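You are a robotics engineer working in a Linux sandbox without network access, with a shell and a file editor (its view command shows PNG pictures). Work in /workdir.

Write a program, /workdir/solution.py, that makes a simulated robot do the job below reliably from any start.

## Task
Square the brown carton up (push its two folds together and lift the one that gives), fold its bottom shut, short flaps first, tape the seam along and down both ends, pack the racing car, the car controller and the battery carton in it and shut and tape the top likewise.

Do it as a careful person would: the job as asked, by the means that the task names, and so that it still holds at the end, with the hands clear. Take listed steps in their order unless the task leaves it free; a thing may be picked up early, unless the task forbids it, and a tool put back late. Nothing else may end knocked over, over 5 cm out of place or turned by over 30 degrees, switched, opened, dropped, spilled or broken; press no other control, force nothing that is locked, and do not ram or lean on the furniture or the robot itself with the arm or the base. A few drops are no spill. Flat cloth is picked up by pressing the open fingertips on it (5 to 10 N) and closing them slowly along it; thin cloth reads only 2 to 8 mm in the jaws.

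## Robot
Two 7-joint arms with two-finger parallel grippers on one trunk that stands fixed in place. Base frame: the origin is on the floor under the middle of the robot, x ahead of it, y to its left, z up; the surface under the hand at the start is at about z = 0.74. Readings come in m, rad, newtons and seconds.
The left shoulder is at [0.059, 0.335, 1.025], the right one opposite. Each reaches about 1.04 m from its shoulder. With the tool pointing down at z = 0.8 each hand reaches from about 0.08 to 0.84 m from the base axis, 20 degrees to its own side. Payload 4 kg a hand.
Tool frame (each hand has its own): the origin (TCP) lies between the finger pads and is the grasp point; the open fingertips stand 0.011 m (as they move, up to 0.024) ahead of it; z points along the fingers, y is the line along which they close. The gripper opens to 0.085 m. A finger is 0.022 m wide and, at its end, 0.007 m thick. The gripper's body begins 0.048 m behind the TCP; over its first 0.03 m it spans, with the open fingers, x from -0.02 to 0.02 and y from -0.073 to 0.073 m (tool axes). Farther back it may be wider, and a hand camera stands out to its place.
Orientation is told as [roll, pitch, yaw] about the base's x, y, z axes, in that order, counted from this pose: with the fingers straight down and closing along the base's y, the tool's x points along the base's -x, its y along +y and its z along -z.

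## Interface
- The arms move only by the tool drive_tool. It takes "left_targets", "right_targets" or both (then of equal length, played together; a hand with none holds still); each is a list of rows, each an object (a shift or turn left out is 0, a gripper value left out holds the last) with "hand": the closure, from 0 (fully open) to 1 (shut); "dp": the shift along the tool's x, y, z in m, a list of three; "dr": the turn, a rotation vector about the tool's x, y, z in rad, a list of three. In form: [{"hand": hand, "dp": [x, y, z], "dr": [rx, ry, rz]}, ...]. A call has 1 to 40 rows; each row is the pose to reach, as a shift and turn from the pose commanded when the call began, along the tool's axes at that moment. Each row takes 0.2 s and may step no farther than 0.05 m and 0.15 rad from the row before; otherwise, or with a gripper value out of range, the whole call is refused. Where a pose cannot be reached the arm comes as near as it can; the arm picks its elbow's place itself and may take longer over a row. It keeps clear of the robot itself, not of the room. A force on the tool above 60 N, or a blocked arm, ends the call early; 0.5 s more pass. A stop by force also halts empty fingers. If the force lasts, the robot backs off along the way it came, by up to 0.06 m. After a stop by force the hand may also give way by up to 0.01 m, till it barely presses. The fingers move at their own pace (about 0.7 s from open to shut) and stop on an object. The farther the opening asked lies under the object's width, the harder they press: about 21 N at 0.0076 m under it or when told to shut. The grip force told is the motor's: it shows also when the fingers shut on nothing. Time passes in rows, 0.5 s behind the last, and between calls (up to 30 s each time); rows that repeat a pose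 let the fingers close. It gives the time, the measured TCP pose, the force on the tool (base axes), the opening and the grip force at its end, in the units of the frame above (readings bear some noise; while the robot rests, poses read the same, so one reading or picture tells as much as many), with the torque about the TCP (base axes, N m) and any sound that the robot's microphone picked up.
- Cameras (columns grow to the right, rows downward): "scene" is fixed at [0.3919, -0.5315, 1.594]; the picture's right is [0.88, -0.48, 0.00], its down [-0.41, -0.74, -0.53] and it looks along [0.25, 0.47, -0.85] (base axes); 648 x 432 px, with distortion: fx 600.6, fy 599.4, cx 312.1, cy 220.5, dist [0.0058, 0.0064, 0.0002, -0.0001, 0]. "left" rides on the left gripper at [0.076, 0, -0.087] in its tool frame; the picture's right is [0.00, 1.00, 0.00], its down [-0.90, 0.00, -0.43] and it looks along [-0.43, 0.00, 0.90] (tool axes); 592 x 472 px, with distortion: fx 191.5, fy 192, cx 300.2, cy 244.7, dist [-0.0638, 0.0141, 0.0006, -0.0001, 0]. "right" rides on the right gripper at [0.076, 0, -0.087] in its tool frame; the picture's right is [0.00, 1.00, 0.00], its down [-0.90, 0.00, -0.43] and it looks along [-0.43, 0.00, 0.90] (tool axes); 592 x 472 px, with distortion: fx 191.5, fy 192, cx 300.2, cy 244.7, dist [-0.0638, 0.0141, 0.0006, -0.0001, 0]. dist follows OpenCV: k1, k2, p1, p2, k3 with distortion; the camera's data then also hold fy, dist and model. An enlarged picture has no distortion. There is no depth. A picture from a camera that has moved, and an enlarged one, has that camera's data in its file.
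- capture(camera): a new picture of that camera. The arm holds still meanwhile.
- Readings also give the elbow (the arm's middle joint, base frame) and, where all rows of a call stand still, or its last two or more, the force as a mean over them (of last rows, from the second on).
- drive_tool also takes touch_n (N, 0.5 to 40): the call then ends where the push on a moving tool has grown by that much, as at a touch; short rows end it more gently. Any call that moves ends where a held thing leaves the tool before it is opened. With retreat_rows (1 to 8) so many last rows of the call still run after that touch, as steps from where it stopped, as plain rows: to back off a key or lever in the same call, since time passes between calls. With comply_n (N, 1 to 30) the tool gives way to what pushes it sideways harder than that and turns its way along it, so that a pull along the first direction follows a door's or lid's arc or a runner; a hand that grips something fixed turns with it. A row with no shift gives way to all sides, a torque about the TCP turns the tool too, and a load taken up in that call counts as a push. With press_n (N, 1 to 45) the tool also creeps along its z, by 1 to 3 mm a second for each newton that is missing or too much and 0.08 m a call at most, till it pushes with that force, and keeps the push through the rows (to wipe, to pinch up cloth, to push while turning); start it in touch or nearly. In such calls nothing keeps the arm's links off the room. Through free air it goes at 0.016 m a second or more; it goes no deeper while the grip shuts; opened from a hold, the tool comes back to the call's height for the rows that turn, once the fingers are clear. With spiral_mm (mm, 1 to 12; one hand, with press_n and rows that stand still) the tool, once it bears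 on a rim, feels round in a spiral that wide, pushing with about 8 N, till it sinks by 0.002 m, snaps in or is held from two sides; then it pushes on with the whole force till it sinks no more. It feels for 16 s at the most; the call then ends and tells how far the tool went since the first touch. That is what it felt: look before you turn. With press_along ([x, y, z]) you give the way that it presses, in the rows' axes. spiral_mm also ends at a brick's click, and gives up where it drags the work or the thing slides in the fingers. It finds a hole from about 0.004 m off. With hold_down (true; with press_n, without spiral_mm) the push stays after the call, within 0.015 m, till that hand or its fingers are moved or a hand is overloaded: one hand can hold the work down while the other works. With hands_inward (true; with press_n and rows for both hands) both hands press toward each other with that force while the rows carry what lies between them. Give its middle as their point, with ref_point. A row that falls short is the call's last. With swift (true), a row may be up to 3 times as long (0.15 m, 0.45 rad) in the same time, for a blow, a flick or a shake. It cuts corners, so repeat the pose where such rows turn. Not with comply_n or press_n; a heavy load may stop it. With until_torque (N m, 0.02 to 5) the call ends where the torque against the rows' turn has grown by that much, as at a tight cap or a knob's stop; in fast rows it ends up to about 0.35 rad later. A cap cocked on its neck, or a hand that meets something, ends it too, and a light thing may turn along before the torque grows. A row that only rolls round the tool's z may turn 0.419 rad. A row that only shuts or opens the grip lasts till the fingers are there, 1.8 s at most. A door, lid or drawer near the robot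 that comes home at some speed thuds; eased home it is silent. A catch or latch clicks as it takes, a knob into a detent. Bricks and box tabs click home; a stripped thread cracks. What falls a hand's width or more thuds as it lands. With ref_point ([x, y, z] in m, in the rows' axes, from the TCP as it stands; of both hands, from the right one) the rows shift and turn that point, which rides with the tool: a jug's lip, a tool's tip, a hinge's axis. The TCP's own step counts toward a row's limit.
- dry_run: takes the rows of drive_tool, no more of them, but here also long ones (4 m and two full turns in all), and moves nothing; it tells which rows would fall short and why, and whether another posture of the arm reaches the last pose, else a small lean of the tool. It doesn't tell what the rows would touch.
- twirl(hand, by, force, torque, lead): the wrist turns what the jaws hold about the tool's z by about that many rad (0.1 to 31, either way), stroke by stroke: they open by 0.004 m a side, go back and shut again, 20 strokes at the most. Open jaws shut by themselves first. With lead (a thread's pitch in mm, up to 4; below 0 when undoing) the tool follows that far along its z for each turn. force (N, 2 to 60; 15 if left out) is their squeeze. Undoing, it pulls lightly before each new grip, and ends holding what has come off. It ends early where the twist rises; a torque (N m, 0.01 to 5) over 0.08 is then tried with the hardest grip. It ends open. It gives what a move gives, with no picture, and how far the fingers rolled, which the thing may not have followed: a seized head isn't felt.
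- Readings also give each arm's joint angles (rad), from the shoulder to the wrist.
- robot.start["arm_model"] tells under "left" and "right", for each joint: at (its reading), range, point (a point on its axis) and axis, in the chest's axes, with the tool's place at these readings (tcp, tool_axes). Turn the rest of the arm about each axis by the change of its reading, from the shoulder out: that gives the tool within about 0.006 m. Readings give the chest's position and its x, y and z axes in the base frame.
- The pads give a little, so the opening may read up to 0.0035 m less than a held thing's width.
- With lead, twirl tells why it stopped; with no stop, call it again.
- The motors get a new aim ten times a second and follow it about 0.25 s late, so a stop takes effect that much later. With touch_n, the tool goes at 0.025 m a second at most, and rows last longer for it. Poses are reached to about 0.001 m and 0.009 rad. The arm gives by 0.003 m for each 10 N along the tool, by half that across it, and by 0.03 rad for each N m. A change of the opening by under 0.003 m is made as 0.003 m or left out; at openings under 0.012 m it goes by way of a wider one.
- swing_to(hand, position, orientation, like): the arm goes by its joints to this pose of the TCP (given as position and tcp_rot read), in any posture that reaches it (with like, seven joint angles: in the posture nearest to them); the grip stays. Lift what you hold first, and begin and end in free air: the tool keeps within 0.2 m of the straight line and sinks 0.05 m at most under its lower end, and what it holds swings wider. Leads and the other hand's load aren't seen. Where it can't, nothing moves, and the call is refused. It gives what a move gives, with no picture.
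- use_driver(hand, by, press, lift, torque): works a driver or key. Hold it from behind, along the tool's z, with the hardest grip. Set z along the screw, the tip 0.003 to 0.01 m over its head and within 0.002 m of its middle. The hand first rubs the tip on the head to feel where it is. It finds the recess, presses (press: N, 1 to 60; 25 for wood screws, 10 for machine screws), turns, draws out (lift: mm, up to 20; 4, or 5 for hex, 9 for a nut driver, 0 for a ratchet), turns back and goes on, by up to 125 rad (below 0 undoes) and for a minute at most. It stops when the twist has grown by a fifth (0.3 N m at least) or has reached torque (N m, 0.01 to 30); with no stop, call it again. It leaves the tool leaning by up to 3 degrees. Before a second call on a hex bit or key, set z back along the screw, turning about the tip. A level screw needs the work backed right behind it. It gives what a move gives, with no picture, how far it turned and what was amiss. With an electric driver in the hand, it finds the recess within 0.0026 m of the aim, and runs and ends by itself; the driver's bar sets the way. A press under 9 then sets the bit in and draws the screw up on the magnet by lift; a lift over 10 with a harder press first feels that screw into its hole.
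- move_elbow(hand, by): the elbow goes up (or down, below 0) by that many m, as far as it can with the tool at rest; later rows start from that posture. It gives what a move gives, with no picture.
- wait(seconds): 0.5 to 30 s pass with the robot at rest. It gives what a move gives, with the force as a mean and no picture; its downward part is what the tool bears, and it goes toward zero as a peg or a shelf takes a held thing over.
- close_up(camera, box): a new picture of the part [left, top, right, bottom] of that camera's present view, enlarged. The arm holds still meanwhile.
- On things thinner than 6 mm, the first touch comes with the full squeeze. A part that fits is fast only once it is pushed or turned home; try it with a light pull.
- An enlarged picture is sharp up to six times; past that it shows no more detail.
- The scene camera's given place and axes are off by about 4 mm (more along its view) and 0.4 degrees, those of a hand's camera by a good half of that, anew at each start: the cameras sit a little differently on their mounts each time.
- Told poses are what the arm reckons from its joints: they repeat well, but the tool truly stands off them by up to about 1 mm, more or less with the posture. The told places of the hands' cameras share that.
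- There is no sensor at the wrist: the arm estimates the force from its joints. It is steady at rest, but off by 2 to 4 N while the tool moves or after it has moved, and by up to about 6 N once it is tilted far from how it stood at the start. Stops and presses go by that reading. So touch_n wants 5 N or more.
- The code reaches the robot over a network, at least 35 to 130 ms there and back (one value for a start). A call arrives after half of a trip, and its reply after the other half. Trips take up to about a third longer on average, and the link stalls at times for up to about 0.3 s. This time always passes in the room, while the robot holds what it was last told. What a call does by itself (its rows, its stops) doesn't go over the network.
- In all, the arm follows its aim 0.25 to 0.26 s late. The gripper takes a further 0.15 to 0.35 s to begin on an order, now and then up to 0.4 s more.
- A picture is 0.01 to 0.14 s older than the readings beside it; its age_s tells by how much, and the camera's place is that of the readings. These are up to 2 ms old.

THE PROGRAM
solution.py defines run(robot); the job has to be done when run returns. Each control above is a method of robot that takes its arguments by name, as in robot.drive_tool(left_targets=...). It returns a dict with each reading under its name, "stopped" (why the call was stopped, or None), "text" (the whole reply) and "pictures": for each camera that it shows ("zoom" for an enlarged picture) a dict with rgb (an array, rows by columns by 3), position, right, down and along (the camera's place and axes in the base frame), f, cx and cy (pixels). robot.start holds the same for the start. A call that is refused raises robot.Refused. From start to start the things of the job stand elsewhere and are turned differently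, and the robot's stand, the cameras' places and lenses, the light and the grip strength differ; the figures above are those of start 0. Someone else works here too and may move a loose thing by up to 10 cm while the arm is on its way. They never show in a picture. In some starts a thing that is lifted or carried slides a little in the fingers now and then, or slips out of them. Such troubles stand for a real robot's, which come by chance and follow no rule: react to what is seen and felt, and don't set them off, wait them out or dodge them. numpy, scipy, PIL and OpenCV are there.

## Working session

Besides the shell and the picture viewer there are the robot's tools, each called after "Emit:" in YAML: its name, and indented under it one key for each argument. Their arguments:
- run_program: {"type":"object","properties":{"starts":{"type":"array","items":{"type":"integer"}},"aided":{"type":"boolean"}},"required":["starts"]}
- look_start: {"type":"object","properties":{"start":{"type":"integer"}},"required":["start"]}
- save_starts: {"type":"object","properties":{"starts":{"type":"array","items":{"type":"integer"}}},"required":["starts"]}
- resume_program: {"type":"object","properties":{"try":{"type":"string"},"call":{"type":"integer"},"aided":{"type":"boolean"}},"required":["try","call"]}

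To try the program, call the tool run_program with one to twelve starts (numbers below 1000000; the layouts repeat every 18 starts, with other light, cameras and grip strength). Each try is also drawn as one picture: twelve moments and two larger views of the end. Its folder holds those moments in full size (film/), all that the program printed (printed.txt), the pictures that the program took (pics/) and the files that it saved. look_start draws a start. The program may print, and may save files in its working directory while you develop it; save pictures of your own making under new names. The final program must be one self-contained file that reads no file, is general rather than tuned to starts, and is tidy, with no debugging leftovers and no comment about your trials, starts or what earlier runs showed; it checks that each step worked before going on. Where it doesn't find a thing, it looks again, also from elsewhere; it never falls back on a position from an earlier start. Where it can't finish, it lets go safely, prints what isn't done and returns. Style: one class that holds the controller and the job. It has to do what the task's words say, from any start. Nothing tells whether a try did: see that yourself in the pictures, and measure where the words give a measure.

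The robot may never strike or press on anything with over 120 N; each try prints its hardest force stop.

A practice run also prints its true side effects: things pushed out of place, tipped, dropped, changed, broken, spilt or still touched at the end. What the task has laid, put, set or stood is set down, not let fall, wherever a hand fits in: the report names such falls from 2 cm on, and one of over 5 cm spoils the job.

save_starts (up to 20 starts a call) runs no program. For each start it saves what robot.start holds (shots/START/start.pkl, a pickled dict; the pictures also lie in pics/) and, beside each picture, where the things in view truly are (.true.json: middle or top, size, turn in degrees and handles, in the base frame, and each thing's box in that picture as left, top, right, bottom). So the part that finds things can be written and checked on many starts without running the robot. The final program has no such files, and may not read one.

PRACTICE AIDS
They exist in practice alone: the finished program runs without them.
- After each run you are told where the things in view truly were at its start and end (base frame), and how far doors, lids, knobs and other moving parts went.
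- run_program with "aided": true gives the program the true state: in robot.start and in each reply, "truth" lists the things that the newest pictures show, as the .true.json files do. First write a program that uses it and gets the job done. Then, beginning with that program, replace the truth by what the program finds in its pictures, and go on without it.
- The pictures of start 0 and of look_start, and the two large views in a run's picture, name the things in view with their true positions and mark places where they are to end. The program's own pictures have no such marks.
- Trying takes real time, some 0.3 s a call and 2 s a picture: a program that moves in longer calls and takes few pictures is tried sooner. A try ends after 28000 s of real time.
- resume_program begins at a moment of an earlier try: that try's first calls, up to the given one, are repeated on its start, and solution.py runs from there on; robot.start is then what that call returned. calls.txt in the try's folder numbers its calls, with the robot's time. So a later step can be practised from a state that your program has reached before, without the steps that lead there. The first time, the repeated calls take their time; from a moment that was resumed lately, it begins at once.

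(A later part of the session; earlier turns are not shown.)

```bash
cd /workdir; cat src/c_look.py
```

```text
    # ------------------------------------------------------------------ pictures

    def picture(self, hand):
        return self.developed(hand, self.robot.capture(camera=hand)["pictures"][hand])

    def developed(self, hand, raw):
        """A hand's picture with the part that is clear of the fingers, and with its tints.

        The tints are the logarithms of red over green, of green over blue and of the brightness,
        less those of the table.
        """
        picture = self.mounted(raw, self.mounts[hand])
        logs = np.log(cv2.GaussianBlur(raw["rgb"].astype(np.float32), (0, 0), 0.7) + 6)
        picture["tints"] = np.dstack([logs[..., 0] - logs[..., 1], logs[..., 1] - logs[..., 2], logs.mean(axis=2)])
        rows, columns = np.indices(logs.shape[:2])
        aside, down = np.abs(columns - raw["cx"]) / raw["f"], (rows - raw["cy"]) / raw["f"]
        gap = 4 * self.opening(hand)
        picture["clear"] = down < np.where(aside < gap - 0.03, 0.5, 0.085 + 0.3 * gap + 0.65 * (aside - gap - 0.12).clip(0))
        if hand not in self.table_tints:
            tints, seen = self.plan(picture, (0.55, -0.05, 0), TABLE, (0.25, 0.6), 0.01)
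            tints = tints[seen & (tints[..., 1] > 0.15)]
            redness = tints[:, 0] - tints[:, 1]
            self.table_tints[hand] = np.median(tints[redness <= np.percentile(redness, 60)], axis=0)
        picture["tints"] -= self.table_tints[hand]
        return picture

    @staticmethod
    def mounted(picture, mount):
        """A picture with its camera's place put right by a shift and a turn in the camera's axes."""
        turn = np.column_stack([picture["right"], picture["down"], picture["along"]])
        return dict(picture, eye=picture["position"] + turn @ mount[:3],
                    turn=turn @ Rotation.from_rotvec(mount[3:]).as_matrix())

    def calibrate(self, hand, pictures):
        """Learn how a camera sits on its mount from two pictures from one point, half a turn apart."""
        eye, half, step = pictures[0]["eye"], (0.24, 0.44), 0.002
        plans = [self.plan(picture, (*eye[:2], 0), TABLE, half, step) for picture in pictures]
        details = [tints[..., 2] - cv2.GaussianBlur(tints[..., 2], (0, 0), 5) for tints, _ in plans]
        first, second = ((128 + 127 * np.tanh(4 * detail)).astype(np.uint8) for detail in details)
        both = cv2.erode((plans[0][1] & plans[1][1]).astype(np.uint8), np.ones((25, 25)))
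        spots = cv2.goodFeaturesToTrack(first, 200, 0.01, 10, mask=both, blockSize=7)
        if spots is None:
            return False
        moved, tracked, _ = cv2.calcOpticalFlowPyrLK(first, second, spots, None, maxLevel=2)
        corner = np.array([eye[0] - half[0], eye[1] - half[1], TABLE])
        pixels = [self.project(picture, corner + step * cells[tracked == 1] @ [Y, X])
                  for picture, cells in zip(pictures, (spots, moved))]

        def misfit(mount):
            one, other = (self.mounted(picture, mount) for picture in pictures)
            offsets = self.project(other, self.cast(one, pixels[0], TABLE)) - pixels[1]
            return np.r_[2 * offsets.ravel(), mount / usual]

        usual = np.repeat([0.0025, 0.005], 3)
        result = least_squares(misfit, np.zeros(6), x_scale=usual, loss="soft_l1", bounds=(-4 * usual, 4 * usual))
        result = least_squares(misfit, result.x, x_scale=usual, loss="cauchy", bounds=(-4 * usual, 4 * usual))
        agreeing = np.sum(np.linalg.norm(result.fun[:-6].reshape(-1, 2), axis=1) < 1.5)
        self.note("mount %s %s %d of %d" % (hand, result.x * 1e3, agreeing, len(pixels[0])))
        if agreeing >= 20:
            self.mounts[hand] = result.x
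        return agreeing >= 20

    @staticmethod
    def project(picture, points):
        local = (points - picture["eye"]) @ picture["turn"]
        flat = local[..., :2] / np.maximum(local[..., 2:], 0.001)
        radius = (flat ** 2).sum(axis=-1, keepdims=True)
        bent = flat * (1 + picture["dist"][0] * radius + picture["dist"][1] * radius ** 2)
        return bent * [picture["f"], picture["fy"]] + [picture["cx"], picture["cy"]]

    @staticmethod
    def cast(picture, pixels, height):
        """The points at a height that pixels show."""
        lens = np.array([[picture["f"], 0, picture["cx"]], [0, picture["fy"], picture["cy"]], [0, 0, 1]])
        flat = cv2.undistortPoints(pixels.reshape(-1, 1, 2).astype(float), lens, np.array(picture["dist"]))[:, 0]
        rays = np.column_stack([flat, np.ones(len(flat))]) @ picture["turn"].T
        return picture["eye"] + rays * (picture["eye"][2] - height) / np.maximum(-rays[:, 2:], 0.01)

    def sample(self, picture, points):
        """The tints on a grid of points, and whether they are in view."""
        pixels = self.project(picture, points).clip(-9, 9999).astype(np.float32)
        return (cv2.remap(picture["tints"], pixels, None, cv2.INTER_LINEAR, borderMode=cv2.BORDER_REPLICATE),
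                cv2.remap(picture["clear"].astype(np.uint8), pixels, None, cv2.INTER_NEAREST) > 0)

    def plan(self, picture, place, height, half, step):
        """Samples of a level plane round a place, with rows along its s and columns along its l."""
        middle, s, l = self.frame(place, height)
        along, across = (step * np.arange(-round(size / step), round(size / step) + 1) for size in half)
        return self.sample(picture, middle + along[:, None, None] * s + across[:, None] * l)

    # ------------------------------------------------------------------ finding things by their outline

    def blobs(self, picture, name, height, least, most):
        """Convex outlines, as pixels and as points at a height, of a thing's colour with an area within limits.

        The glossy battery carton is also tried together with the glare next to it.
        """
        masks, outlines = [self.coloured(picture["tints"], name)], []
        if name == "battery carton":
            grey = cv2.cvtColor(picture["rgb"], cv2.COLOR_RGB2GRAY)
            masks.append(masks[0] | (grey > 1.35 * cv2.medianBlur(grey, 75)))
        for mask in masks:
            mask = cv2.morphologyEx((mask & picture["clear"]).astype(np.uint8), cv2.MORPH_CLOSE, np.ones((3, 3)))
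            outlines += cv2.findContours(mask, cv2.RETR_EXTERNAL, cv2.CHAIN_APPROX_NONE)[0]
        for hull in (cv2.convexHull(outline)[:, 0] for outline in outlines if len(outline) > 20):
            outline = np.vstack([np.linspace(corner, after, round(math.dist(corner, after)), endpoint=False)
                                 for corner, after in zip(hull, np.roll(hull, -1, axis=0))])
            points = self.cast(picture, outline, height)[:, :2].astype(np.float32)
            middle = points.mean(axis=0)
            if least < cv2.contourArea(points) < most and 0.15 < middle[0] < 1.0 and abs(middle[1]) < 0.8:
                yield outline, points

    def overhang(self, picture, outline, body):
        """How far, in pixels, the points of an outline lie outside the silhouette of a convex body."""
        points = self.project(picture, body)
        hull = points[cv2.convexHull(points.astype(np.float32), returnPoints=False).ravel()]
        sides = np.roll(hull, -1, axis=0) - hull
        normals = sides[:, ::-1] * [1, -1] / np.linalg.norm(sides, axis=1)[:, None]
        return (outline @ normals.T - (hull * normals).sum(axis=1)).max(axis=1)

    def fit(self, picture, parts, place):
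        """The place on the table where bodies best fill their outlines, and the mean misfit."""
        def misfit(values):
            origin, turn = np.array([values[0], values[1], TABLE]), spin(Z, values[2])
            return np.concatenate([self.overhang(picture, outline, origin + body @ turn.T) for outline, body in parts])

        result = least_squares(misfit, place, x_scale=[0.001, 0.001, 1], loss="soft_l1", max_nfev=30)
        distance = np.linalg.norm(picture["eye"] - [*result.x[:2], TABLE])
        return tuple(result.x), np.abs(result.fun).mean() * distance / picture["f"]

    @staticmethod
    def coloured(tints, name):
        """Where a picture's tints are those of a thing."""
        red, yellow, bright = np.moveaxis(tints, -1, 0)
        if name == "racing car":
            return (red < -0.35) & (bright > -1.7)
        if name == "car controller":
            return (red + yellow < -0.28) & (red > -0.3) & (bright > -0.5)
        if name == "battery carton":
            return ((yellow > 0.25) | ((red - yellow > 0.35) & (red > 0.1))) & (bright > -1.0)
        return (red - yellow > 0.55) & (red > 0.35)

    def see_good(self, picture, name):
        """The place of one of the goods with its length, width and height as it lies, or None."""
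        red, yellow, _ = np.moveaxis(picture["tints"], 2, 0)
        length, width, height = GOODS[name]["size"]
        boxy, found = name == "battery carton", []
        ways = [((length, width, height), 0), ((length, height, width), 0.0008)] + [((height, width, length), 0.0008)] * boxy
        for outline, points in self.blobs(picture, name, TABLE + height / 2, 0.6 * length * width, 5 * length * width):
            inside = cv2.fillPoly(np.zeros(red.shape, np.uint8), [outline.astype(np.int32)], 1)
            round_it = (cv2.dilate(inside, np.ones((9, 9))) > cv2.dilate(inside, np.ones((5, 5)))) & picture["clear"]
            on_table = np.sum(np.abs(yellow[round_it]) < 0.22) > 0.55 * round_it.sum()
            striped = np.mean(red[inside > 0] > 0.2) > 0.04 and np.mean(yellow[inside > 0] > 0.25) > 0.12
            if on_table and (striped or not boxy):
                middle, sides, angle = cv2.minAreaRect(points)
                for (size, doubt), turn in product(ways, (0, 90) if boxy else [90 * (sides[1] > sides[0])]):
                    place, misfit = self.fit(picture, [(outline, good_body(size, boxy))], (*middle, angle + turn))
                    found.append((misfit + doubt, (*place, size)))
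        misfit, place = min(found, default=(1, None))
        self.misfit = misfit
        return place if misfit < 0.003 else None

    def see_gun(self, picture):
        """The place of the tape gun and whether it lies upside down, or None.

        Upside down, its grey side plate hides the hub, and the place is that of its handle alone.
        """
        found, blobs = [], list(self.blobs(picture, "gun", TABLE + 0.05, 0.001, 0.008))
        for (hub, hub_points), (handle, handle_points) in permutations(blobs, 2):
            line = hub_points.mean(axis=0) - handle_points.mean(axis=0)
            if 0.07 < np.linalg.norm(line) < 0.17:
                angle = bearing(line) - 12
                guess = hub_points.mean(axis=0) - (spin(Z, angle) @ GUN_HUB)[:2]
                parts = [(hub, HUB_BODY + GUN_HEIGHT * Z), (handle, HANDLE_BODY + GUN_HEIGHT * Z)]
                place, misfit = self.fit(picture, parts, (*guess, angle))
                found.append((misfit, (*place, False)))
        for (handle, points), turn in product(blobs, (0, 180)):
            middle, sides, angle = cv2.minAreaRect(points)
            angle += turn + 90 * (sides[1] > sides[0])
            guess = middle - (spin(Z, angle) @ HANDLE_BODY.mean(axis=0))[:2]
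            place, misfit = self.fit(picture, [(handle, HANDLE_BODY + 0.021 * Z)], (*guess, angle))
            plate = [(x, HANDLE_END[1] - 0.02, 2 * GUN_HEIGHT) for x in np.linspace(0, 0.08, 9)] @ spin(Z, place[2]).T
            tints, seen = self.sample(picture, [[[*place[:2], TABLE]]] + plate)
            if np.mean(seen & (tints @ (X + Y) < -0.25)) > 0.7:
                found.append((misfit + 0.001, (*place, True)))
        misfit, place = min(found, default=(1, None))
        self.misfit = misfit
        return place if misfit < 0.0045 else None

    def lies_at(self, picture, name, place):
        """Whether what shows of the gun or of one of the goods lies within its outline at a place."""
        if name in GOODS:
            body = good_body(place[3], True)
        else:
            body = HANDLE_BODY + 0.021 * Z if place[3] else HUB_BODY + GUN_HEIGHT * Z
        body = [place[0], place[1], TABLE] + body @ spin(Z, place[2]).T
        scale = np.linalg.norm(picture["eye"] - body.mean(axis=0)) / picture["f"]
        misses = [np.percentile(self.overhang(picture, outline, body), 95) * scale
                  for outline, _ in self.blobs(picture, name, body[:, 2].mean(), 0.0012, 0.03)]
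        self.note("hover %s" % np.round(np.array(misses) * 1e3, 1))
        return min(misses, default=1) < 0.006

    def see_gun_in_hand(self, picture):
        """How far the handle has slid lengthwise and crosswise between the pads and has turned, or None."""
        mask = cv2.morphologyEx(self.coloured(picture["tints"], "gun").astype(np.uint8), cv2.MORPH_OPEN, np.ones((5, 5)))
        outlines = cv2.findContours(mask, cv2.RETR_EXTERNAL, cv2.CHAIN_APPROX_NONE)[0]
        hub = max(outlines, key=cv2.contourArea, default=None)
        if hub is None or cv2.contourArea(hub) < 4000:
            return None
        hull, (position, tool) = cv2.convexHull(hub), self.pose("right")
        outline = np.array([pixel for pixel in hub[:, 0].tolist()
                            if cv2.pointPolygonTest(hull, pixel, True) < 1.2 and pixel[1] > 1], float)

        def misfit(slip):
            origin, turn = gun_in_hand(slip)
            return self.overhang(picture, outline, position + (origin + slip[3] * Y + HUB_BODY @ turn.T) @ tool.T)

        result = least_squares(misfit, np.zeros(4), x_scale=[0.001, 0.001, 1, 0.001], loss="soft_l1", max_nfev=60)
        self.misfit = np.median(np.abs(result.fun))
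        return result.x[:3] if np.median(np.abs(result.fun)) < 2 else None

    def see_tape(self, picture, seam, end):
        """Whether tape covers one half of a seam and runs on down the wall at that end.

        Glare may hide it on a stretch of the top.
        """
        top, s, l = seam
        run = np.r_[np.arange(-END, -0.006, 0.002), np.arange(0.012, 0.04, 0.001)][:, None, None]
        across = np.array([-0.046, -0.038, -0.014, -0.007, 0.007, 0.014, 0.038, 0.046])[:, None]
        tints, _ = self.sample(picture, top + end * (END + run.clip(None, 0)) * s - run.clip(0) * Z + across * l)
        tape = np.median(tints[:, 2:6], axis=1)
        darker, glossy = (tape - np.median(tints[:, [0, 1, 6, 7]], axis=1)) @ (X + Y), tape[:, 2] - tints[:, [1, 6], 2].max(axis=1)
        self.taped = np.array([np.median(part) for part in np.array_split(darker, 9)])
        shows = [np.median(part) > 0.15 for part in np.array_split(np.maximum(darker, glossy), 9)]
        return sum(shows[:6]) >= 2 and all(shows[6:])

    def see_packed(self, picture, place):
        """The names of the goods that show on the floor of the open carton."""
        tints, _ = self.plan(picture, place, TABLE + 0.035, (LONG / 2 - 0.008, SHORT / 2 - 0.008), 0.002)
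        tints = tints - np.median(tints, axis=(0, 1))
        shares = {name: self.coloured(tints, name).sum() * 0.002 ** 2 / np.prod(GOODS[name]["size"][:2]) for name in GOODS}
        self.note("packed %s" % np.round(list(shares.values()), 2))
        return [name for name in GOODS if shares[name] > 0.25]

    # ------------------------------------------------------------------ finding the carton by its top edges

    def edges(self, picture, place, height, half, step):
        """The strength of edges across s and across l on a level plane, and where it is in view."""
        tints, seen = self.plan(picture, place, height, half, step)
        tints = np.dstack([7 * tints[..., 0] - 3 * tints[..., 1], tints[..., 2]])
        seen = cv2.erode(seen.astype(np.uint8), np.ones((5, 5))) > 0
        sharp, long = max(0.6, 0.0012 / step), 0.008 / step
        slopes = [np.gradient(cv2.GaussianBlur(tints, (0, 0), sigmaX=x, sigmaY=y), axis=axis)
                  for axis, (x, y) in enumerate([(long, sharp), (sharp, long)])]
        return [np.linalg.norm(slope, axis=2) * seen * 0.003 / step for slope in slopes], seen

    def search_top(self, picture, guess, height, size, spread):
        """The place near a guess where the four edges of a level rectangle show best."""
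        step, span, best = 0.003, 70 if spread > 45 else 45, (0, guess)
        a, b = (round(side / 2 / step) for side in size)
        for angle in guess[2] + np.arange(-spread, spread + 1, 2):
            place = (*guess[:2], angle)
            strengths, seen = self.edges(picture, place, height, ((a + span) * step, (b + span) * step), step)
            ends, sides = (cv2.blur(np.where(seen, cv2.dilate(np.minimum(strength / 0.14, 1), np.ones((2, 2))), 0.4), box)
                           for strength, box in zip(strengths, [(2 * b, 1), (1, 2 * a)]))
            n = 2 * span + 1
            scores = np.array([ends[:n, b:b + n], ends[-n:, b:b + n], sides[a:a + n, :n], sides[a:a + n, -n:]])
            score = scores.mean(axis=0) + 0.5 * scores.min(axis=0)
            i, j = np.unravel_index(score.argmax(), score.shape)
            middle, s, l = self.frame(place, 0)
            best = max(best, (score[i, j], (*(middle + step * ((i - span) * s + (j - span) * l))[:2], angle)))
        self.score = best[0]
        return best[1]

    def refine_top(self, picture, place, height, size):
        """A rectangle's place fitted to its edges, and whether they bear it out."""
        step, half = 0.001, np.round(np.array(size) * 500).astype(int)
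        for window in (9, 6):
            strengths, _ = self.edges(picture, place, height, (half + 15) * step, step)
            rows, offsets, sides = [], [], []
            for axis, sign in product((0, 1), (-1, 1)):
                strength = np.moveaxis(strengths[axis], axis, 0)
                line = half[axis] + 15 + sign * half[axis]
                for at in np.linspace(-0.85, 0.85, 12) * half[1 - axis]:
                    profile = strength[line - window:line + window + 1, half[1 - axis] + 15 + round(at)]
                    if profile.max() > 0.09:
                        weights = np.maximum(profile - 0.5 * profile.max(), 0)
                        offsets.append(weights @ np.arange(-window, window + 1) / weights.sum())
                        rows.append([1 - axis, axis, math.radians(at) * (2 * axis - 1), sign * half[axis] / 100])
                        sides.append(2 * axis + (sign > 0))
            if len(rows) < 12:
                return place, False
            rows = np.array(rows)
            fit = least_squares(lambda x: np.r_[rows @ x - offsets, 0.3 * x[3]], np.zeros(4), loss="cauchy")
            middle, s, l = self.frame(place, 0)
            place = (*(middle + step * (fit.x[0] * s + fit.x[1] * l))[:2], place[2] + fit.x[2])
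        support = np.sort(np.bincount(sides, np.abs(fit.fun[:-1]) < 3.5, 4))
        self.support, self.scale = support, fit.x[3]
        return place, support[1] >= 6 and support.sum() >= 30 and abs(fit.x[3]) < 4

    def see_carton(self, picture, shape, guess, spread):
        """The carton's likeliest place in a shape, and whether it is sure.

        The heading of the flat one leads from its long wall to its short one; the slits show which is which.
        """
        height, size = SHAPES[shape]
        place, sure = self.refine_top(picture, self.search_top(picture, guess, height, size, spread), height, size)
        if shape != "flat":
            return place, sure
        bright = self.plan(picture, place, height, (0.05, 0.125), 0.001)[0][..., 2]
        profile = np.hstack([bright[:, :60], bright[:, -60:]]).mean(axis=1)
        behind, ahead = (np.median(part) - part.min() for part in (profile[:31], profile[-31:]))
        self.slit = behind, ahead
        return (*place[:2], wrap(place[2] + 180 * (behind > ahead))), sure and abs(ahead - behind) > 0.08
```

```bash
cd /workdir; cat src/c_sight.py src/d_carton.py
```

```text
    # ------------------------------------------------------------------ looking for things

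    def survey(self):
        """Look down on the table with both hands, turn them round and look again."""
        for shift in (0, -0.06):
            views = {hand: [] for hand in HANDS}
            for camera in (-X, X):
                self.reach(*[self.view(hand, np.array([0.53 + shift, y, TABLE]), 0.41, camera)
                             for hand, y in zip(HANDS, (0.10, -0.34))], jaws={"left": 0, "right": 0})
                for hand in HANDS:
                    views[hand].append(self.picture(hand))
            if all([self.calibrate(hand, views[hand]) for hand in HANDS]):
                break
        for name in GOODS:
            self.places[name] = self.see_good(views["left"][1], name) or self.see_good(views["left"][0], name)
        self.places["tape gun"] = self.see_gun(views["right"][0]) or self.see_gun(views["right"][1])

    def find(self, name):
        """The place of the gun or of one of the goods: sought where it was, beside that, then all over."""
        hand, see = ("left", partial(self.see_good, name=name)) if name in GOODS else ("right", self.see_gun)

        def look(spot, distance):
            self.reach(**{hand: self.view(hand, np.array([*spot[:2], TABLE + 0.03]), distance, X)}, jaws={hand: 0})
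            return see(self.picture(hand))

        last = self.places.get(name)
        spots = [np.add(last[:2], shift) for shift in ((-0.02, 0), (-0.08, 0.08), (0.06, -0.08))] if last else []
        for count, spot in enumerate(spots + LOOKOUTS[hand]):
            place = look(spot, 0.33 if count < len(spots) else 0.4)
            if place:
                if math.dist(place[:2], spot) > 0.06:
                    place = look((place[0] - 0.02, place[1]), 0.33) or place
                self.places[name] = place
                return place
        raise RuntimeError(f"the {name} is not to be seen")

    def look_for_carton(self, shape, guess, spread=16, held=False):
        """The carton's place if it has a given shape, else None. The left hand may be holding it."""
        height, aimed = SHAPES[shape][0], guess
        for count in range(5):
            middle, s, l = self.frame(aimed, height)
            side = math.copysign(1, l @ heading(60)) * (-1 if count in (2, 4) else 1)
            eye = middle + (0.05 * held + 0.04 * (count > 2)) * s
            self.reach(right=self.view("right", eye, min(0.41, 1.24 - height), side * l), jaws={"right": 0})
            place, sure = self.see_carton(self.picture("right"), shape, aimed, 90 if count > 1 and not held else spread)
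            if sure and (count > 1 or self.near(place, aimed, 0.05, 20)):
                self.places["carton"] = place
                return place
            aimed = place if sure or (shape == "flat" and count < 2) else guess
        return None

    def find_carton(self, shape, **options):
        place = self.look_for_carton(shape, self.places["carton"], **options)
        if place is None:
            raise RuntimeError(f"the carton is not to be seen {shape}")
        return place

    def is_taped(self, seam):
        """Look at both ends of a seam, from a second point where the first shows no tape."""
        top, s, l = seam
        for hand, end in zip(HANDS, (-1, 1)):
            for out, up in ((0.21, 0.15), (0.23, 0.2)):
                poses = {other: self.aside(other) for other in HANDS}
                poses[hand] = self.view(hand, top + end * out * s - 0.02 * l, up, -l)
                self.reach(**poses, jaws={hand: 0})
                if self.see_tape(self.picture(hand), seam, end):
                    break
            else:
                return False
        return True

    def take(self, hand, name, choose):
        """Close a hand on a thing, after a last look that it still lies where it was found.

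        choose(place) gives the hand's pose, the width to be gripped and the pose to end in.
        """
        place, confirmed = self.find(name), False
        for _ in range(5):
            pose, width, end = choose(place)
            above = shifted(pose, (0.2 if name in GOODS else 0.13) * Z)
            self.reach(**{hand: above}, jaws={hand: min(width + 0.03, JAWS)})
            self.go(**{hand: shifted(pose, 0.065 * Z)})
            if self.lies_at(self.picture(hand), name, place) or confirmed:
                break
            self.go(**{hand: above})
            seen = self.find(name)
            place, confirmed = seen, self.near(seen, place, 0.007, 7)
        else:
            raise RuntimeError(f"the {name} does not stay in its place")
        self.lower(**{hand: pose})
        self.grip(hand, 0)
        self.note("took")
        if abs(self.opening(hand) - width) > 0.006:
            raise RuntimeError(f"the fingers have not closed on the {name}")
        self.loads[hand], self.taken_at = (name, width), pose
        return place, pose, end

    # ------------------------------------------------------------------ setting the carton up

    @staticmethod
    def frame(place, height):
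        """The middle of a carton at a place (x, y, heading), and its s and l axes."""
        return np.array([place[0], place[1], height]), heading(place[2]), heading(place[2] + 90)

    @staticmethod
    def near(place, other, distance, angle, period=180.0):
        return math.dist(place[:2], other[:2]) < distance and abs(wrap(place[2] - other[2], period)) < angle

    def slide_flat(self, place):
        """Press two fingertips on the flat carton and slide it toward the place where it is opened."""
        turn = float(np.clip(wrap(FLAT_PLACE[2] - place[2]), -105, 105))
        start, end = np.array([*place[:2], TABLE + 2 * BOARD]), np.array([*FLAT_PLACE[:2], TABLE + 2 * BOARD])

        def touch(hand, share, height):
            side = 1 if hand == "left" else -1
            point = start + min(1, 2 * share) * (end - start) + height * Z
            point = point + side * 0.112 * heading(90 + turn * (np.clip(1.5 * share - 0.5, 0, 1) - 0.5))
            return fingertip(point, tools[hand], -Z)

        tools = {"left": axes(-Z, Y), "right": axes(-Z, X)}
        for hand in HANDS:
            spot = touch(hand, 0, 0)[0] - tip_length(0) * Z
            tools[hand] = self.within_reach(hand, lambda tool: fingertip(spot + 0.05 * Z, tool, -Z),
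                                            tools[hand][:, 0], 12 * (hand == "left"))[1]
        self.reach(*[touch(hand, 0, 0.05) for hand in HANDS], jaws={"left": 0, "right": 0})
        self.go(*[touch(hand, 0, -0.004) for hand in HANDS], step=0.012)
        self.go(*[[touch(hand, share, -0.004) for share in np.linspace(0, 1, 25)] for hand in HANDS], step=0.02)
        self.go(*[touch(hand, 1, 0.03) for hand in HANDS], step=0.012)
        self.go(*[touch(hand, 1, 0.15) for hand in HANDS])

    def square_up(self, place):
        """Push the two folds together, lift the one that gives, and bend the sleeve past square."""
        middle, s, l = self.frame(place, TABLE)
        crease = middle - (LONG - SHORT) / 2 * s + BOARD * Z

        def backstop(angle, squeeze, rise=0.0):
            lean = np.interp(angle, [20, 70], [0, 30])
            height = 0.001 + 0.022 * sin(lean)
            along = (LONG + SHORT) / 2 - squeeze + BOARD * sin(angle) - (height - 0.001) * cos(angle) / sin(angle)
            tool = leaning(s, lean, s)
            return middle + along * s + (height + rise) * Z + tool @ [FINGER[0], 0, -tip_length(0.06)], tool

        def lifter(angle, squeeze, press=-0.005, rise=0.0):
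            lean = np.interp(angle, [30, 60, 90, 150], [12, 15, 15, 8])
            tool = leaning(-s, lean, -l)
            fold = crease + SHORT * (sin(angle) * Z - cos(angle) * s)
            edge = fold - BOARD * (sin(angle) * s + cos(angle) * Z)
            drop = edge[2] - max(fold[2] + BOARD - JAWS * sin(lean) - press, TABLE + 0.003)
            point = edge - drop * Z + (drop * min(sin(lean) / cos(lean), cos(angle) / sin(angle)) + squeeze) * s
            return point + JAWS / 2 * (cos(lean) * s + sin(lean) * Z) - tip_length(JAWS) * tool[:, 2] + rise * Z, tool

        self.reach(backstop(2, -0.014, 0.08), lifter(2, -0.014, 0, 0.08), jaws={"left": 0.06, "right": JAWS})
        self.go(backstop(2, -0.014, 0.025), lifter(2, -0.014, 0, 0.025))
        self.lower(backstop(2, -0.014), lifter(2, -0.014, 0), 0.01)
        self.go(backstop(2, 0.027), lifter(2, 0.027), step=0.008)
        self.squeeze(s, 20)
        angles = np.arange(4.5, 92, 2.5)
        squeezes = np.interp(angles, [7, 20, 40, 70, 90], [0.027, 0.008, 0.003, 0.001, 0])
        self.go(list(map(backstop, angles, squeezes)), list(map(lifter, angles, squeezes)))
        self.go(right=lifter(90, 0, 0.004))
        self.go(left=[shifted(self.goal["left"], 0.04 * s + 0.02 * Z), shifted(self.goal["left"], 0.12 * s + 0.2 * Z)],
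                jaws={"left": JAWS})
        self.go(right=[lifter(angle, 0, 0.003) for angle in np.arange(92.5, 133, 2.5)])
        self.wait(9)    # the creases take their set
        self.go(right=shifted(self.goal["right"], 0.096 * Z - 0.024 * s), step=0.005)
        self.go(right=shifted(self.goal["right"], 0.06 * Z - 0.1 * s))

    def stand_up(self, place):
        """Squeeze the lying sleeve between its short walls and stand it on its top flaps."""
        middle, s, l = self.frame(place, TABLE + (SHORT + BOARD) / 2)
        there = np.array([WORK_PLACE[0], WORK_PLACE[1], ON_FLAPS]) - middle

        def hands(gap, shift, angle=0):
            poses = []
            for side in (1, -1):
                tool = axes(-side * cos(18) * s - sin(18) * l, -l)
                point, _ = fingertip(0.028 * Z + side * (LONG / 2 + BOARD + gap) * s, tool, -side * s, 0.06)
                poses.append((middle + shift + spin(s, angle) @ point, spin(s, angle) @ tool))
            return poses

        self.reach(*hands(0.06, 0.16 * Z), jaws={"left": 0.06, "right": 0.06})
        self.lower(*hands(0.035, 0 * Z))
        self.go(*hands(-0.012, 0 * Z), step=0.007)
        self.squeeze(s, 9)
        self.go(*hands(-0.012, 0.09 * Z), step=0.02)
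        ways = [hands(-0.012, 0.09 * Z + share * (there - 0.048 * Z), 90 * share) for share in np.linspace(0, 1, 19)]
        self.go(*map(list, zip(*ways)))
        self.go(*hands(-0.012, there + 0.001 * Z, 90), step=0.008)
        self.go(*hands(0.03, there, 90), step=0.007)
        self.go(*hands(0.09, there + 0.17 * Z, 90))

    def drag_by_flap(self, place, height):
        """Pinch the upright long flap on the left and take the open carton to the work place."""
        turn = wrap(WORK_PLACE[2] - place[2] + 20, 180) - 20
        start = np.array([place[0], place[1], WORK_PLACE[2] - turn])

        def pinch(share, rise=0.0):
            middle, s, l = self.frame(start + share * (WORK_PLACE - start), height)
            return middle + (SHORT + BOARD) / 2 * l + (DEEP / 2 + FLAP - 0.012 + rise) * Z, axes(-Z, s)

        self.reach(pinch(0, 0.06), self.aside("right"), jaws={"left": 0.05})
        self.lower(pinch(0))
        self.grip("left", 0)
        self.note("pinch")
        self.go([pinch(share) for share in np.linspace(0, 1, 2 + int(abs(turn) / 4))], step=0.015)
        self.grip("left", 0.04)
        self.lift("left", 0.06)

    def turn_over(self, place):
        """Squeeze the carton between its long walls and turn its taped bottom down."""
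        def hands(gap, height, angle, at):
            middle, s, l = self.frame(at, height)
            poses = []
            for side in (1, -1):
                camera = spin(l, -angle) @ -Z
                slant = 24 * cos(angle)
                tool = axes(-side * cos(slant) * l + sin(slant) * camera, camera)
                point = middle + side * (SHORT / 2 + BOARD / 2 + gap) * l
                rolled = FINGER[0] * (abs(sin(slant)) * side * l + (cos(slant) - 1) * np.sign(slant) * camera)
                poses.append((point + rolled - tip_length(0.06) * tool[:, 2], tool))
            return poses

        place, high = np.array(place), TABLE + 0.205
        self.reach(*hands(0.08, ON_FLAPS + 0.12, 0, place), jaws={"left": 0.06, "right": 0.06})
        self.lower(*hands(0.03, ON_FLAPS, 0, place))
        self.go(*hands(-0.012, ON_FLAPS, 0, place), step=0.007)
        self.squeeze(heading(place[2] + 90), 9)
        self.go(*hands(-0.012, high, 0, place), step=0.02)
        ways = [hands(-0.012, high, 180 * share, place + share * (WORK_PLACE - place)) for share in np.linspace(0, 1, 31)]
        self.go(*map(list, zip(*ways)))
        self.go(*hands(-0.012, ON_BOTTOM + 0.02, 180, WORK_PLACE), step=0.025)
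        self.go(*hands(-0.012, ON_BOTTOM - 0.001, 180, WORK_PLACE), step=0.006)
        self.go(*hands(0.03, ON_BOTTOM, 180, WORK_PLACE), step=0.007)
        self.go(*hands(0.10, ON_BOTTOM + 0.2, 180, WORK_PLACE))

    # ------------------------------------------------------------------ folding

    @staticmethod
    def on_flap(hinge, inward, radius, angle, tool, clear=0.0, opening=0.0):
        """The pose of a fingertip on the outside of a flap that is folded in by an angle.

        Open fingers straddle the flap, and the outer one pushes it.
        """
        push = cos(angle) * inward - sin(angle) * Z
        point = hinge + radius * (sin(angle) * inward + cos(angle) * Z) - (BOARD / 2 + clear) * push
        return fingertip(point, tool, push, opening, -np.sign(inward @ tool[:, 1]) if opening else 0)

    def presses(self, hand):
        self.note("presses")
        if self.force(hand)[2] < 6:
            raise RuntimeError(f"the {hand} hand does not bear on the flaps")

    def hold_flaps(self, place, height):
        """Press the long flaps down with the left hand, a finger on each."""
        middle, s, _ = self.frame(place, height + (DEEP + BOARD) / 2)
        pose = fingertip(middle - 0.06 * s - 0.013 * Z, leaning(-s, 20, -s), -Z, 0.05)
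        if np.linalg.norm(self.goal["left"][0] - pose[0]) > 0.035:
            self.lift("left", max(pose[0][2] + 0.1 - self.goal["left"][0][2], 0))
            self.reach(shifted(pose, 0.1 * Z), jaws={"left": 0.07})
            self.go(shifted(pose, 0.02 * Z), step=0.01)
        self.lift("left", pose[0][2] - self.goal["left"][0][2], step=0.004)
        self.presses("left")

    def fold_flaps(self, place, height):
        """Fold the short flaps, then the long ones. The left hand ends holding them down.

        The open left hand holds both short flaps level till the first long flap lies on them.
        A fingertip that slides toward the crease presses the carton down instead of away.
        """
        middle, s, l = self.frame(place, height)
        short_level, long_level = middle + (DEEP / 2 - BOARD) * Z, middle + DEEP / 2 * Z

        def far(angle, clear=0.0):
            tool = leaning(l, np.interp(angle, [0, 60], [11, 6]), -l)
            return self.on_flap(short_level + LONG / 2 * s + 0.024 * l, -s, 0.071, angle, tool, clear, JAWS)

        def near(angle, clear=0.0):
            angle = np.interp(angle, [-4, 25, 55, 75], [-4, 25, 73, 93])
            radius = np.interp(angle, [30, 90], [0.069, 0.042])
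            tool = leaning(-s, np.interp(angle, [0, 90], [20, 28]), heading(place[2] - 130))
            return self.on_flap(short_level - LONG / 2 * s + 0.005 * l, s, radius, angle, tool, clear)

        def right(angle, clear=0.0):
            radius = np.interp(angle, [0, 35, 55, 90], [0.078, 0.071, 0.044, 0.040])
            return self.on_flap(long_level - (SHORT / 2 - 0.004) * l + 0.05 * s, l, radius, angle, leaning(-l, 45, -l), clear)

        def left(angle, clear=0.0):
            radius = np.interp(angle, [0, 60], [0.076, 0.0565])
            return self.on_flap(long_level + SHORT / 2 * l - 0.06 * s, -l, radius, angle, leaning(-s, 20, -s), clear, 0.05)

        angles = np.linspace(-4, 90, 21)
        self.reach(shifted(far(0, 0.025), 0.04 * Z), shifted(near(0, 0.025), 0.06 * Z), jaws={"left": JAWS, "right": 0})
        self.lower(far(0, 0.02), near(0, 0.02))
        self.go([far(angle) for angle in angles], [near(angle) for angle in angles])
        self.go(far(90, -0.003))
        self.go(right=[shifted(self.goal["right"], 0.04 * Z - 0.015 * s), shifted(self.goal["right"], 0.13 * Z - 0.03 * s)])
        self.go(right=[shifted(right(0, 0.05), 0.05 * Z - 0.08 * s), right(0, 0.03)])
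        self.go(right=[right(angle) for angle in angles] + [right(90, -0.005), right(90, -0.009)])
        self.note("r90")
        self.lift("left", 0.13)
        self.presses("right")
        self.reach(shifted(left(0, 0.028), 0.04 * Z), jaws={"left": 0.05})
        self.go(left(0, 0.025), step=0.025)
        self.go([left(angle) for angle in angles])
        self.hold_flaps(place, height)
        self.go(right=[shifted(self.goal["right"], 0.02 * Z), shifted(self.goal["right"], 0.1 * Z - 0.08 * l)])
```

```bash
cd /workdir; cat src/e_tape.py src/f_goods.py
```

```text
    # ------------------------------------------------------------------ taping

    def holding_gun(self, point, gun_axes, part):
        """The right hand's pose that puts a part of the gun at a point."""
        origin, turn = gun_in_hand(self.gun_slip)
        tool = gun_axes @ turn.T
        return point - tool @ (origin + turn @ part), tool

    def gun_roll(self, place):
        """Poses that slide the gun from a place to its stand and tip it up on the way.

        Its head rests on the table meanwhile, since the pads can't hold it out level.
        """
        heel = np.array([place[0], place[1], TABLE - GUN_HEEL[2]]) + spin(Z, place[2]) @ GUN_HEEL
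        stand = np.array([GUN_STAND[0], GUN_STAND[1], TABLE])
        poses = []
        for share in np.linspace(0, 1, 21):
            turn = spin(Z, place[2] + share * wrap(GUN_STAND[2] - place[2]))
            tipped = spin(X, np.interp(share, [0, 0.3, 1], [0, 8, 60]))
            poses.append(self.holding_gun(heel + share * (stand - heel), turn @ tipped, GUN_HEEL))
        return poses

    def right_gun(self, place, pose):
        """Let an upside-down gun swing to hang by its handle's end, and lay it down the other way."""
        del self.loads["right"]
        raise RuntimeError("upside down")
        ahead, length = heading(GUN_STAND[2]), GUN_HEEL[0] + ROLLER_RADIUS - HANDLE_END[0]
        camera = ahead * np.sign(-heading(place[2]) @ pose[1][:, 0])

        def laying(angle, rise=0.0):
            head = np.array([GUN_STAND[0] + 0.08, GUN_STAND[1], TABLE + rise])
            point = head + spin(np.cross(Z, ahead), angle) @ (GUN_HEIGHT * Z - length * ahead)
            return point, leaning(-ahead, np.interp(angle, [0, 70], [10, 45]), camera)

        self.go(right=shifted(pose, (length + 0.02) * Z), step=0.02)
        self.note("hanging")
        self.reach(right=laying(70, 0.035))
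        self.note("tilted")
        self.go(right=[laying(angle) for angle in range(70, -1, -5)], step=0.015)
        self.note("laid")
        del self.loads["right"]
        self.places["tape gun"] = GUN_STAND
        self.grip("right", 0.055)
        self.lift("right", 0.15)

    def take_gun(self):
        def choose(place):
            if not place[3]:
                return self.gun_roll(place)[0], HANDLE_WIDTH, None
            point = [*place[:2], TABLE + 0.002 + tip_length(HANDLE_WIDTH)] + spin(Z, place[2]) @ HANDLE_END
            poses = [(point, axes(-Z, heading(place[2] + turn))) for turn in (180, 0)]
            return min(poses, key=lambda pose: self.route("right", shifted(pose, 0.13 * Z))[0] > 0.3), HANDLE_WIDTH, None

        self.gun_slip = np.zeros(3)
        place, pose, _ = self.take("right", "tape gun", choose)
        if place[3]:
            self.right_gun(place, pose)
            place, _, _ = self.take("right", "tape gun", choose)
        self.gun_home = self.gun_home or place
        self.gun_seat = self.see_gun_in_hand(self.picture("right"))
        if self.gun_seat is None:
            del self.loads["right"]
            raise RuntimeError("the tape gun does not show in the hand")
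        self.go(right=[shifted(pose, 0.0005 * Z) for pose in self.gun_roll(place)])
        self.lift("right", 0.05, step=0.02)

    def gun_sits_well(self):
        """Learn how the gun sits between the pads now, and tell whether it can be used so."""
        seat = self.see_gun_in_hand(self.picture("right"))
        if seat is not None:
            self.gun_slip = seat - self.gun_seat
        return seat is not None and np.all(np.abs(self.gun_slip) < (0.014, 0.008, 12))

    def check_gun(self):
        if not self.gun_sits_well():
            raise RuntimeError("the tape gun has slid too far in the fingers")

    def return_gun(self):
        """Lay the gun back where it was first taken from."""
        self.reach(right=shifted(self.gun_roll(self.gun_home)[-1], 0.05 * Z))
        self.gun_sits_well()
        path = self.gun_roll(self.gun_home)[::-1]
        self.go(right=path[0], step=0.012)
        self.go(right=path)
        del self.loads["right"]
        self.places["tape gun"] = self.gun_home
        self.grip("right", 0.055)
        self.lift("right", 0.15)

    def gun_at(self, seam, along, rise, angle, across=0.0):
        """The pose with the roller's axis at a point of a seam and the handle at an angle above level."""
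        top, s, l = seam
        head, back = cos(angle) * s - sin(angle) * Z, sin(angle) * s + cos(angle) * Z
        gun_axes = np.column_stack([head, back, np.cross(head, back)])
        return self.holding_gun(top + along * s + rise * Z + across * l, gun_axes, GUN_ROLLER)

    def tape_far_wall(self, seam):
        """Tack the tape low on the far wall and roll it up and over the edge."""
        gun, wall = partial(self.gun_at, seam), END + ROLLER_RADIUS
        self.reach(right=gun(wall - 0.02, 0.03, 60, -0.15))
        self.check_gun()
        self.go(right=[gun(wall + 0.012, 0.02, 70), gun(wall + 0.012, -0.048, 80), gun(wall + 0.008, -0.048, 90)])
        self.check_gun()
        self.go(right=gun(wall - 0.011, -0.048, 90), step=0.006)
        self.note("pressed")
        self.go(right=gun(wall - 0.013, -0.002, 90), step=0.005)
        self.note("wall")
        self.go(right=[gun(END + (ROLLER_RADIUS - press) * cos(angle), (ROLLER_RADIUS - press) * sin(angle), 90)
                       for angle, press in ((0, 0.011), (20, 0.007), (40, 0.003), (60, 0.002), (90, 0.003))])
        self.note("corner")

    def tape_top(self, seam):
        """Roll the tape along the seam. The left hand changes to behind the gun on the way."""
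        gun, (top, s, l) = partial(self.gun_at, seam), seam
        self.go(right=gun(0.04, ROLLER_RADIUS - 0.003, 82), step=0.008)
        self.note("top")
        self.leave_flaps(l)
        self.go(right=[gun(0.04 - 0.125 * k, ROLLER_RADIUS - 0.003 - 0.004 * k, 82 - 40 * k) for k in np.linspace(0, 1, 16)])
        self.note("top2")
        behind = fingertip(top + 0.06 * s + 0.02 * l, axes(-Z, -s), -Z, 0.05)
        self.go(left=[shifted(behind, 0.05 * Z + 0.15 * l), shifted(behind, 0.03 * Z)], jaws={"left": 0.05})
        self.go(left=shifted(behind, -0.010 * Z), step=0.01)
        self.go(right=[gun(-0.085 - (END - 0.085) * k, ROLLER_RADIUS - 0.006, 42 - 8 * k) for k in np.linspace(0, 1, 7)])
        self.note("edge")
        self.gun_sits_well()

    def leave_flaps(self, l):
        self.go([shifted(self.goal["left"], 0.04 * Z), shifted(self.goal["left"], 0.07 * Z + 0.19 * l)], jaws={"left": 0.06})

    def tape_near_wall(self, seam):
        """Roll the tape down the near wall and tip the blade onto it there.

        The roller goes round the edge at a distance, or it would wedge itself on top. A low handle
        keeps the blade off the wall, but it has to pass the shoulder.
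        """
        gun, wall = partial(self.gun_at, seam), -END - ROLLER_RADIUS
        low = 32 if seam[0][2] > ON_FLAPS else 27
        self.go(right=[gun(wall + 0.004, 0.011, 32), gun(wall - 0.005, 0.006, low), gun(wall - 0.005, -0.006, low)], step=0.005)
        self.note("round")
        self.go(right=gun(wall + 0.006, -0.006, low), step=0.004)
        self.note("in")
        self.go(right=gun(wall + 0.008, -0.041, low), step=0.005)
        self.note("down")
        self.sounds = []
        self.go(right=gun(wall + 0.003, -0.041, 46))
        for angle in (50, 53, 56, 59):
            self.go(right=gun(wall + 0.003, -0.041, angle))
            self.note("cut%d" % angle)
            if "snap" in "".join(self.sounds):
                break
        self.tape_laid = True
        self.go(right=gun(wall - 0.025, -0.04, angle), step=0.01)
        self.leave_flaps(seam[2])
        self.go(right=[gun(wall - 0.02, 0.03, 60), gun(-0.05, 0.04, 50, -0.16)])
        self.note("off")

    # ------------------------------------------------------------------ the goods

    @staticmethod
    def grasp(place, crosswise, flip, lean, offset=0.0):
        """A pose round one of the goods, and the width between the pads.

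        The wrist leans to the camera's side, and the fingers take it offset from its middle to the other.
        """
        length, width, height = place[3]
        width = length if crosswise else width
        along = heading(place[2] + 90 * crosswise + flip)
        rise = 0.22 * height + FINGER[0] * abs(sin(lean)) + tip_length(width) * cos(lean)
        point = np.array([place[0], place[1], TABLE + rise]) + (0.008 * sin(lean) - offset) * along
        return (point, leaning(along, lean, along)), width

    @staticmethod
    def carried(pose, place, to, rise=0.0):
        """The pose of a hand that has taken a thing from one place on the table to another."""
        turn = spin(Z, to[2] - place[2])
        return np.array([to[0], to[1], rise]) + turn @ (pose[0] - [place[0], place[1], 0]), turn @ pose[1]

    def set_down(self, pose):
        """Lower what the left hand carries till it rests, and let it go."""
        stop = self.move(pose, step=0.006, touch_n=8)
        self.note("set")
        if "left" not in self.loads or self.goal["left"][0][2] > pose[0][2] + 0.035:
            raise RuntimeError(f"a thing has not come down to its place: {stop}")
        self.grip("left", self.loads.pop("left")[1] + 0.01)

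    def put_back(self):
        """Carry what the left hand holds back to where it was taken from."""
        above = shifted(self.taken_at, 0.21 * Z)
        self.lift("left", above[0][2] - self.goal["left"][0][2])
        self.reach(above)
        self.go(shifted(self.taken_at, 0.03 * Z))
        self.set_down(self.taken_at)

    def park(self, name, spot):
        """Put one of the goods out of the carton's way, where it can be taken from straight above."""
        def choose(place):
            for lean, crosswise, flip in product((0, 10, -10, 18, -18, -26, -34, -42), (0, 1), (0, 180)):
                pose, width = self.grasp(place, crosswise, flip, lean)
                above = shifted(pose, 0.2 * Z)
                if width > 0.07 or np.linalg.norm(self.wrist("left", above)) > REACH + 0.02:
                    continue
                cost, _, joints = self.route("left", above)
                for end in (self.carried(pose, place, (*spot, to)) for to in (0, 180) if cost < 0.3):
                    if self.route("left", end, pose, joints)[0] < 0.3:
                        return pose, width, end
            raise RuntimeError(f"the {name} is out of reach")

        place, pose, end = self.take("left", name, choose)
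        corner = np.array([spot[0], min(place[1], spot[1])])
        way = np.vstack([np.linspace(place[:2], corner, 20), np.linspace(corner, spot, 20)])
        others = [self.places[other][:2] for other in GOODS if other != name and self.places[other]]
        crowded = any(np.linalg.norm(way[:-2] - other, axis=1).min() < 0.125 for other in others if other[1] < spot[1])
        rise = (0.068 if crowded else 0.03) * Z
        self.lift("left", rise[2], step=0.02)
        self.reach(shifted(end, rise + (corner[1] - spot[1]) * Y))
        self.go(shifted(end, rise))
        self.set_down(end)
        self.lift("left", 0.2)
        self.places[name] = (*spot, 0)

    def pack(self, name, carton):
        """Set one of the goods down in its place in the open carton, crosswise to the seam."""
        self.retire("right")
        middle, s, l = self.frame(carton, 0)
        slot, small = GOODS[name]["slot"], GOODS[name]["size"][0] < 0.07
        spot = middle + slot[0] * s + slot[1] * l

        def choose(place):
            options = []
            for flip in (0, 180):
                pose, width = self.grasp(place, small, flip, 10 * small, 0 if small else 0.022 - slot[1])
                end = self.carried(pose, place, (*spot[:2], carton[2] - 90 - flip), 2 * BOARD)
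                options.append((self.route("left", shifted(pose, 0.2 * Z))[0], flip, (pose, width, end)))
            return min(options)[2]

        _, pose, end = self.take("left", name, choose)
        above = shifted(end, (DEEP + FLAP + 0.012) * Z)
        self.lift("left", 0.07)
        self.reach((np.r_[middle[:2] + 0.24 * l[:2] - 0.06 * s[:2], pose[0][2] + 0.07], end[1]))
        self.lift("left", above[0][2] - self.goal["left"][0][2])
        self.go(above)
        self.go(shifted(end, 0.06 * Z), step=0.025)
        self.set_down(end)
        self.go(above, step=0.03)
        self.retire("left")
```

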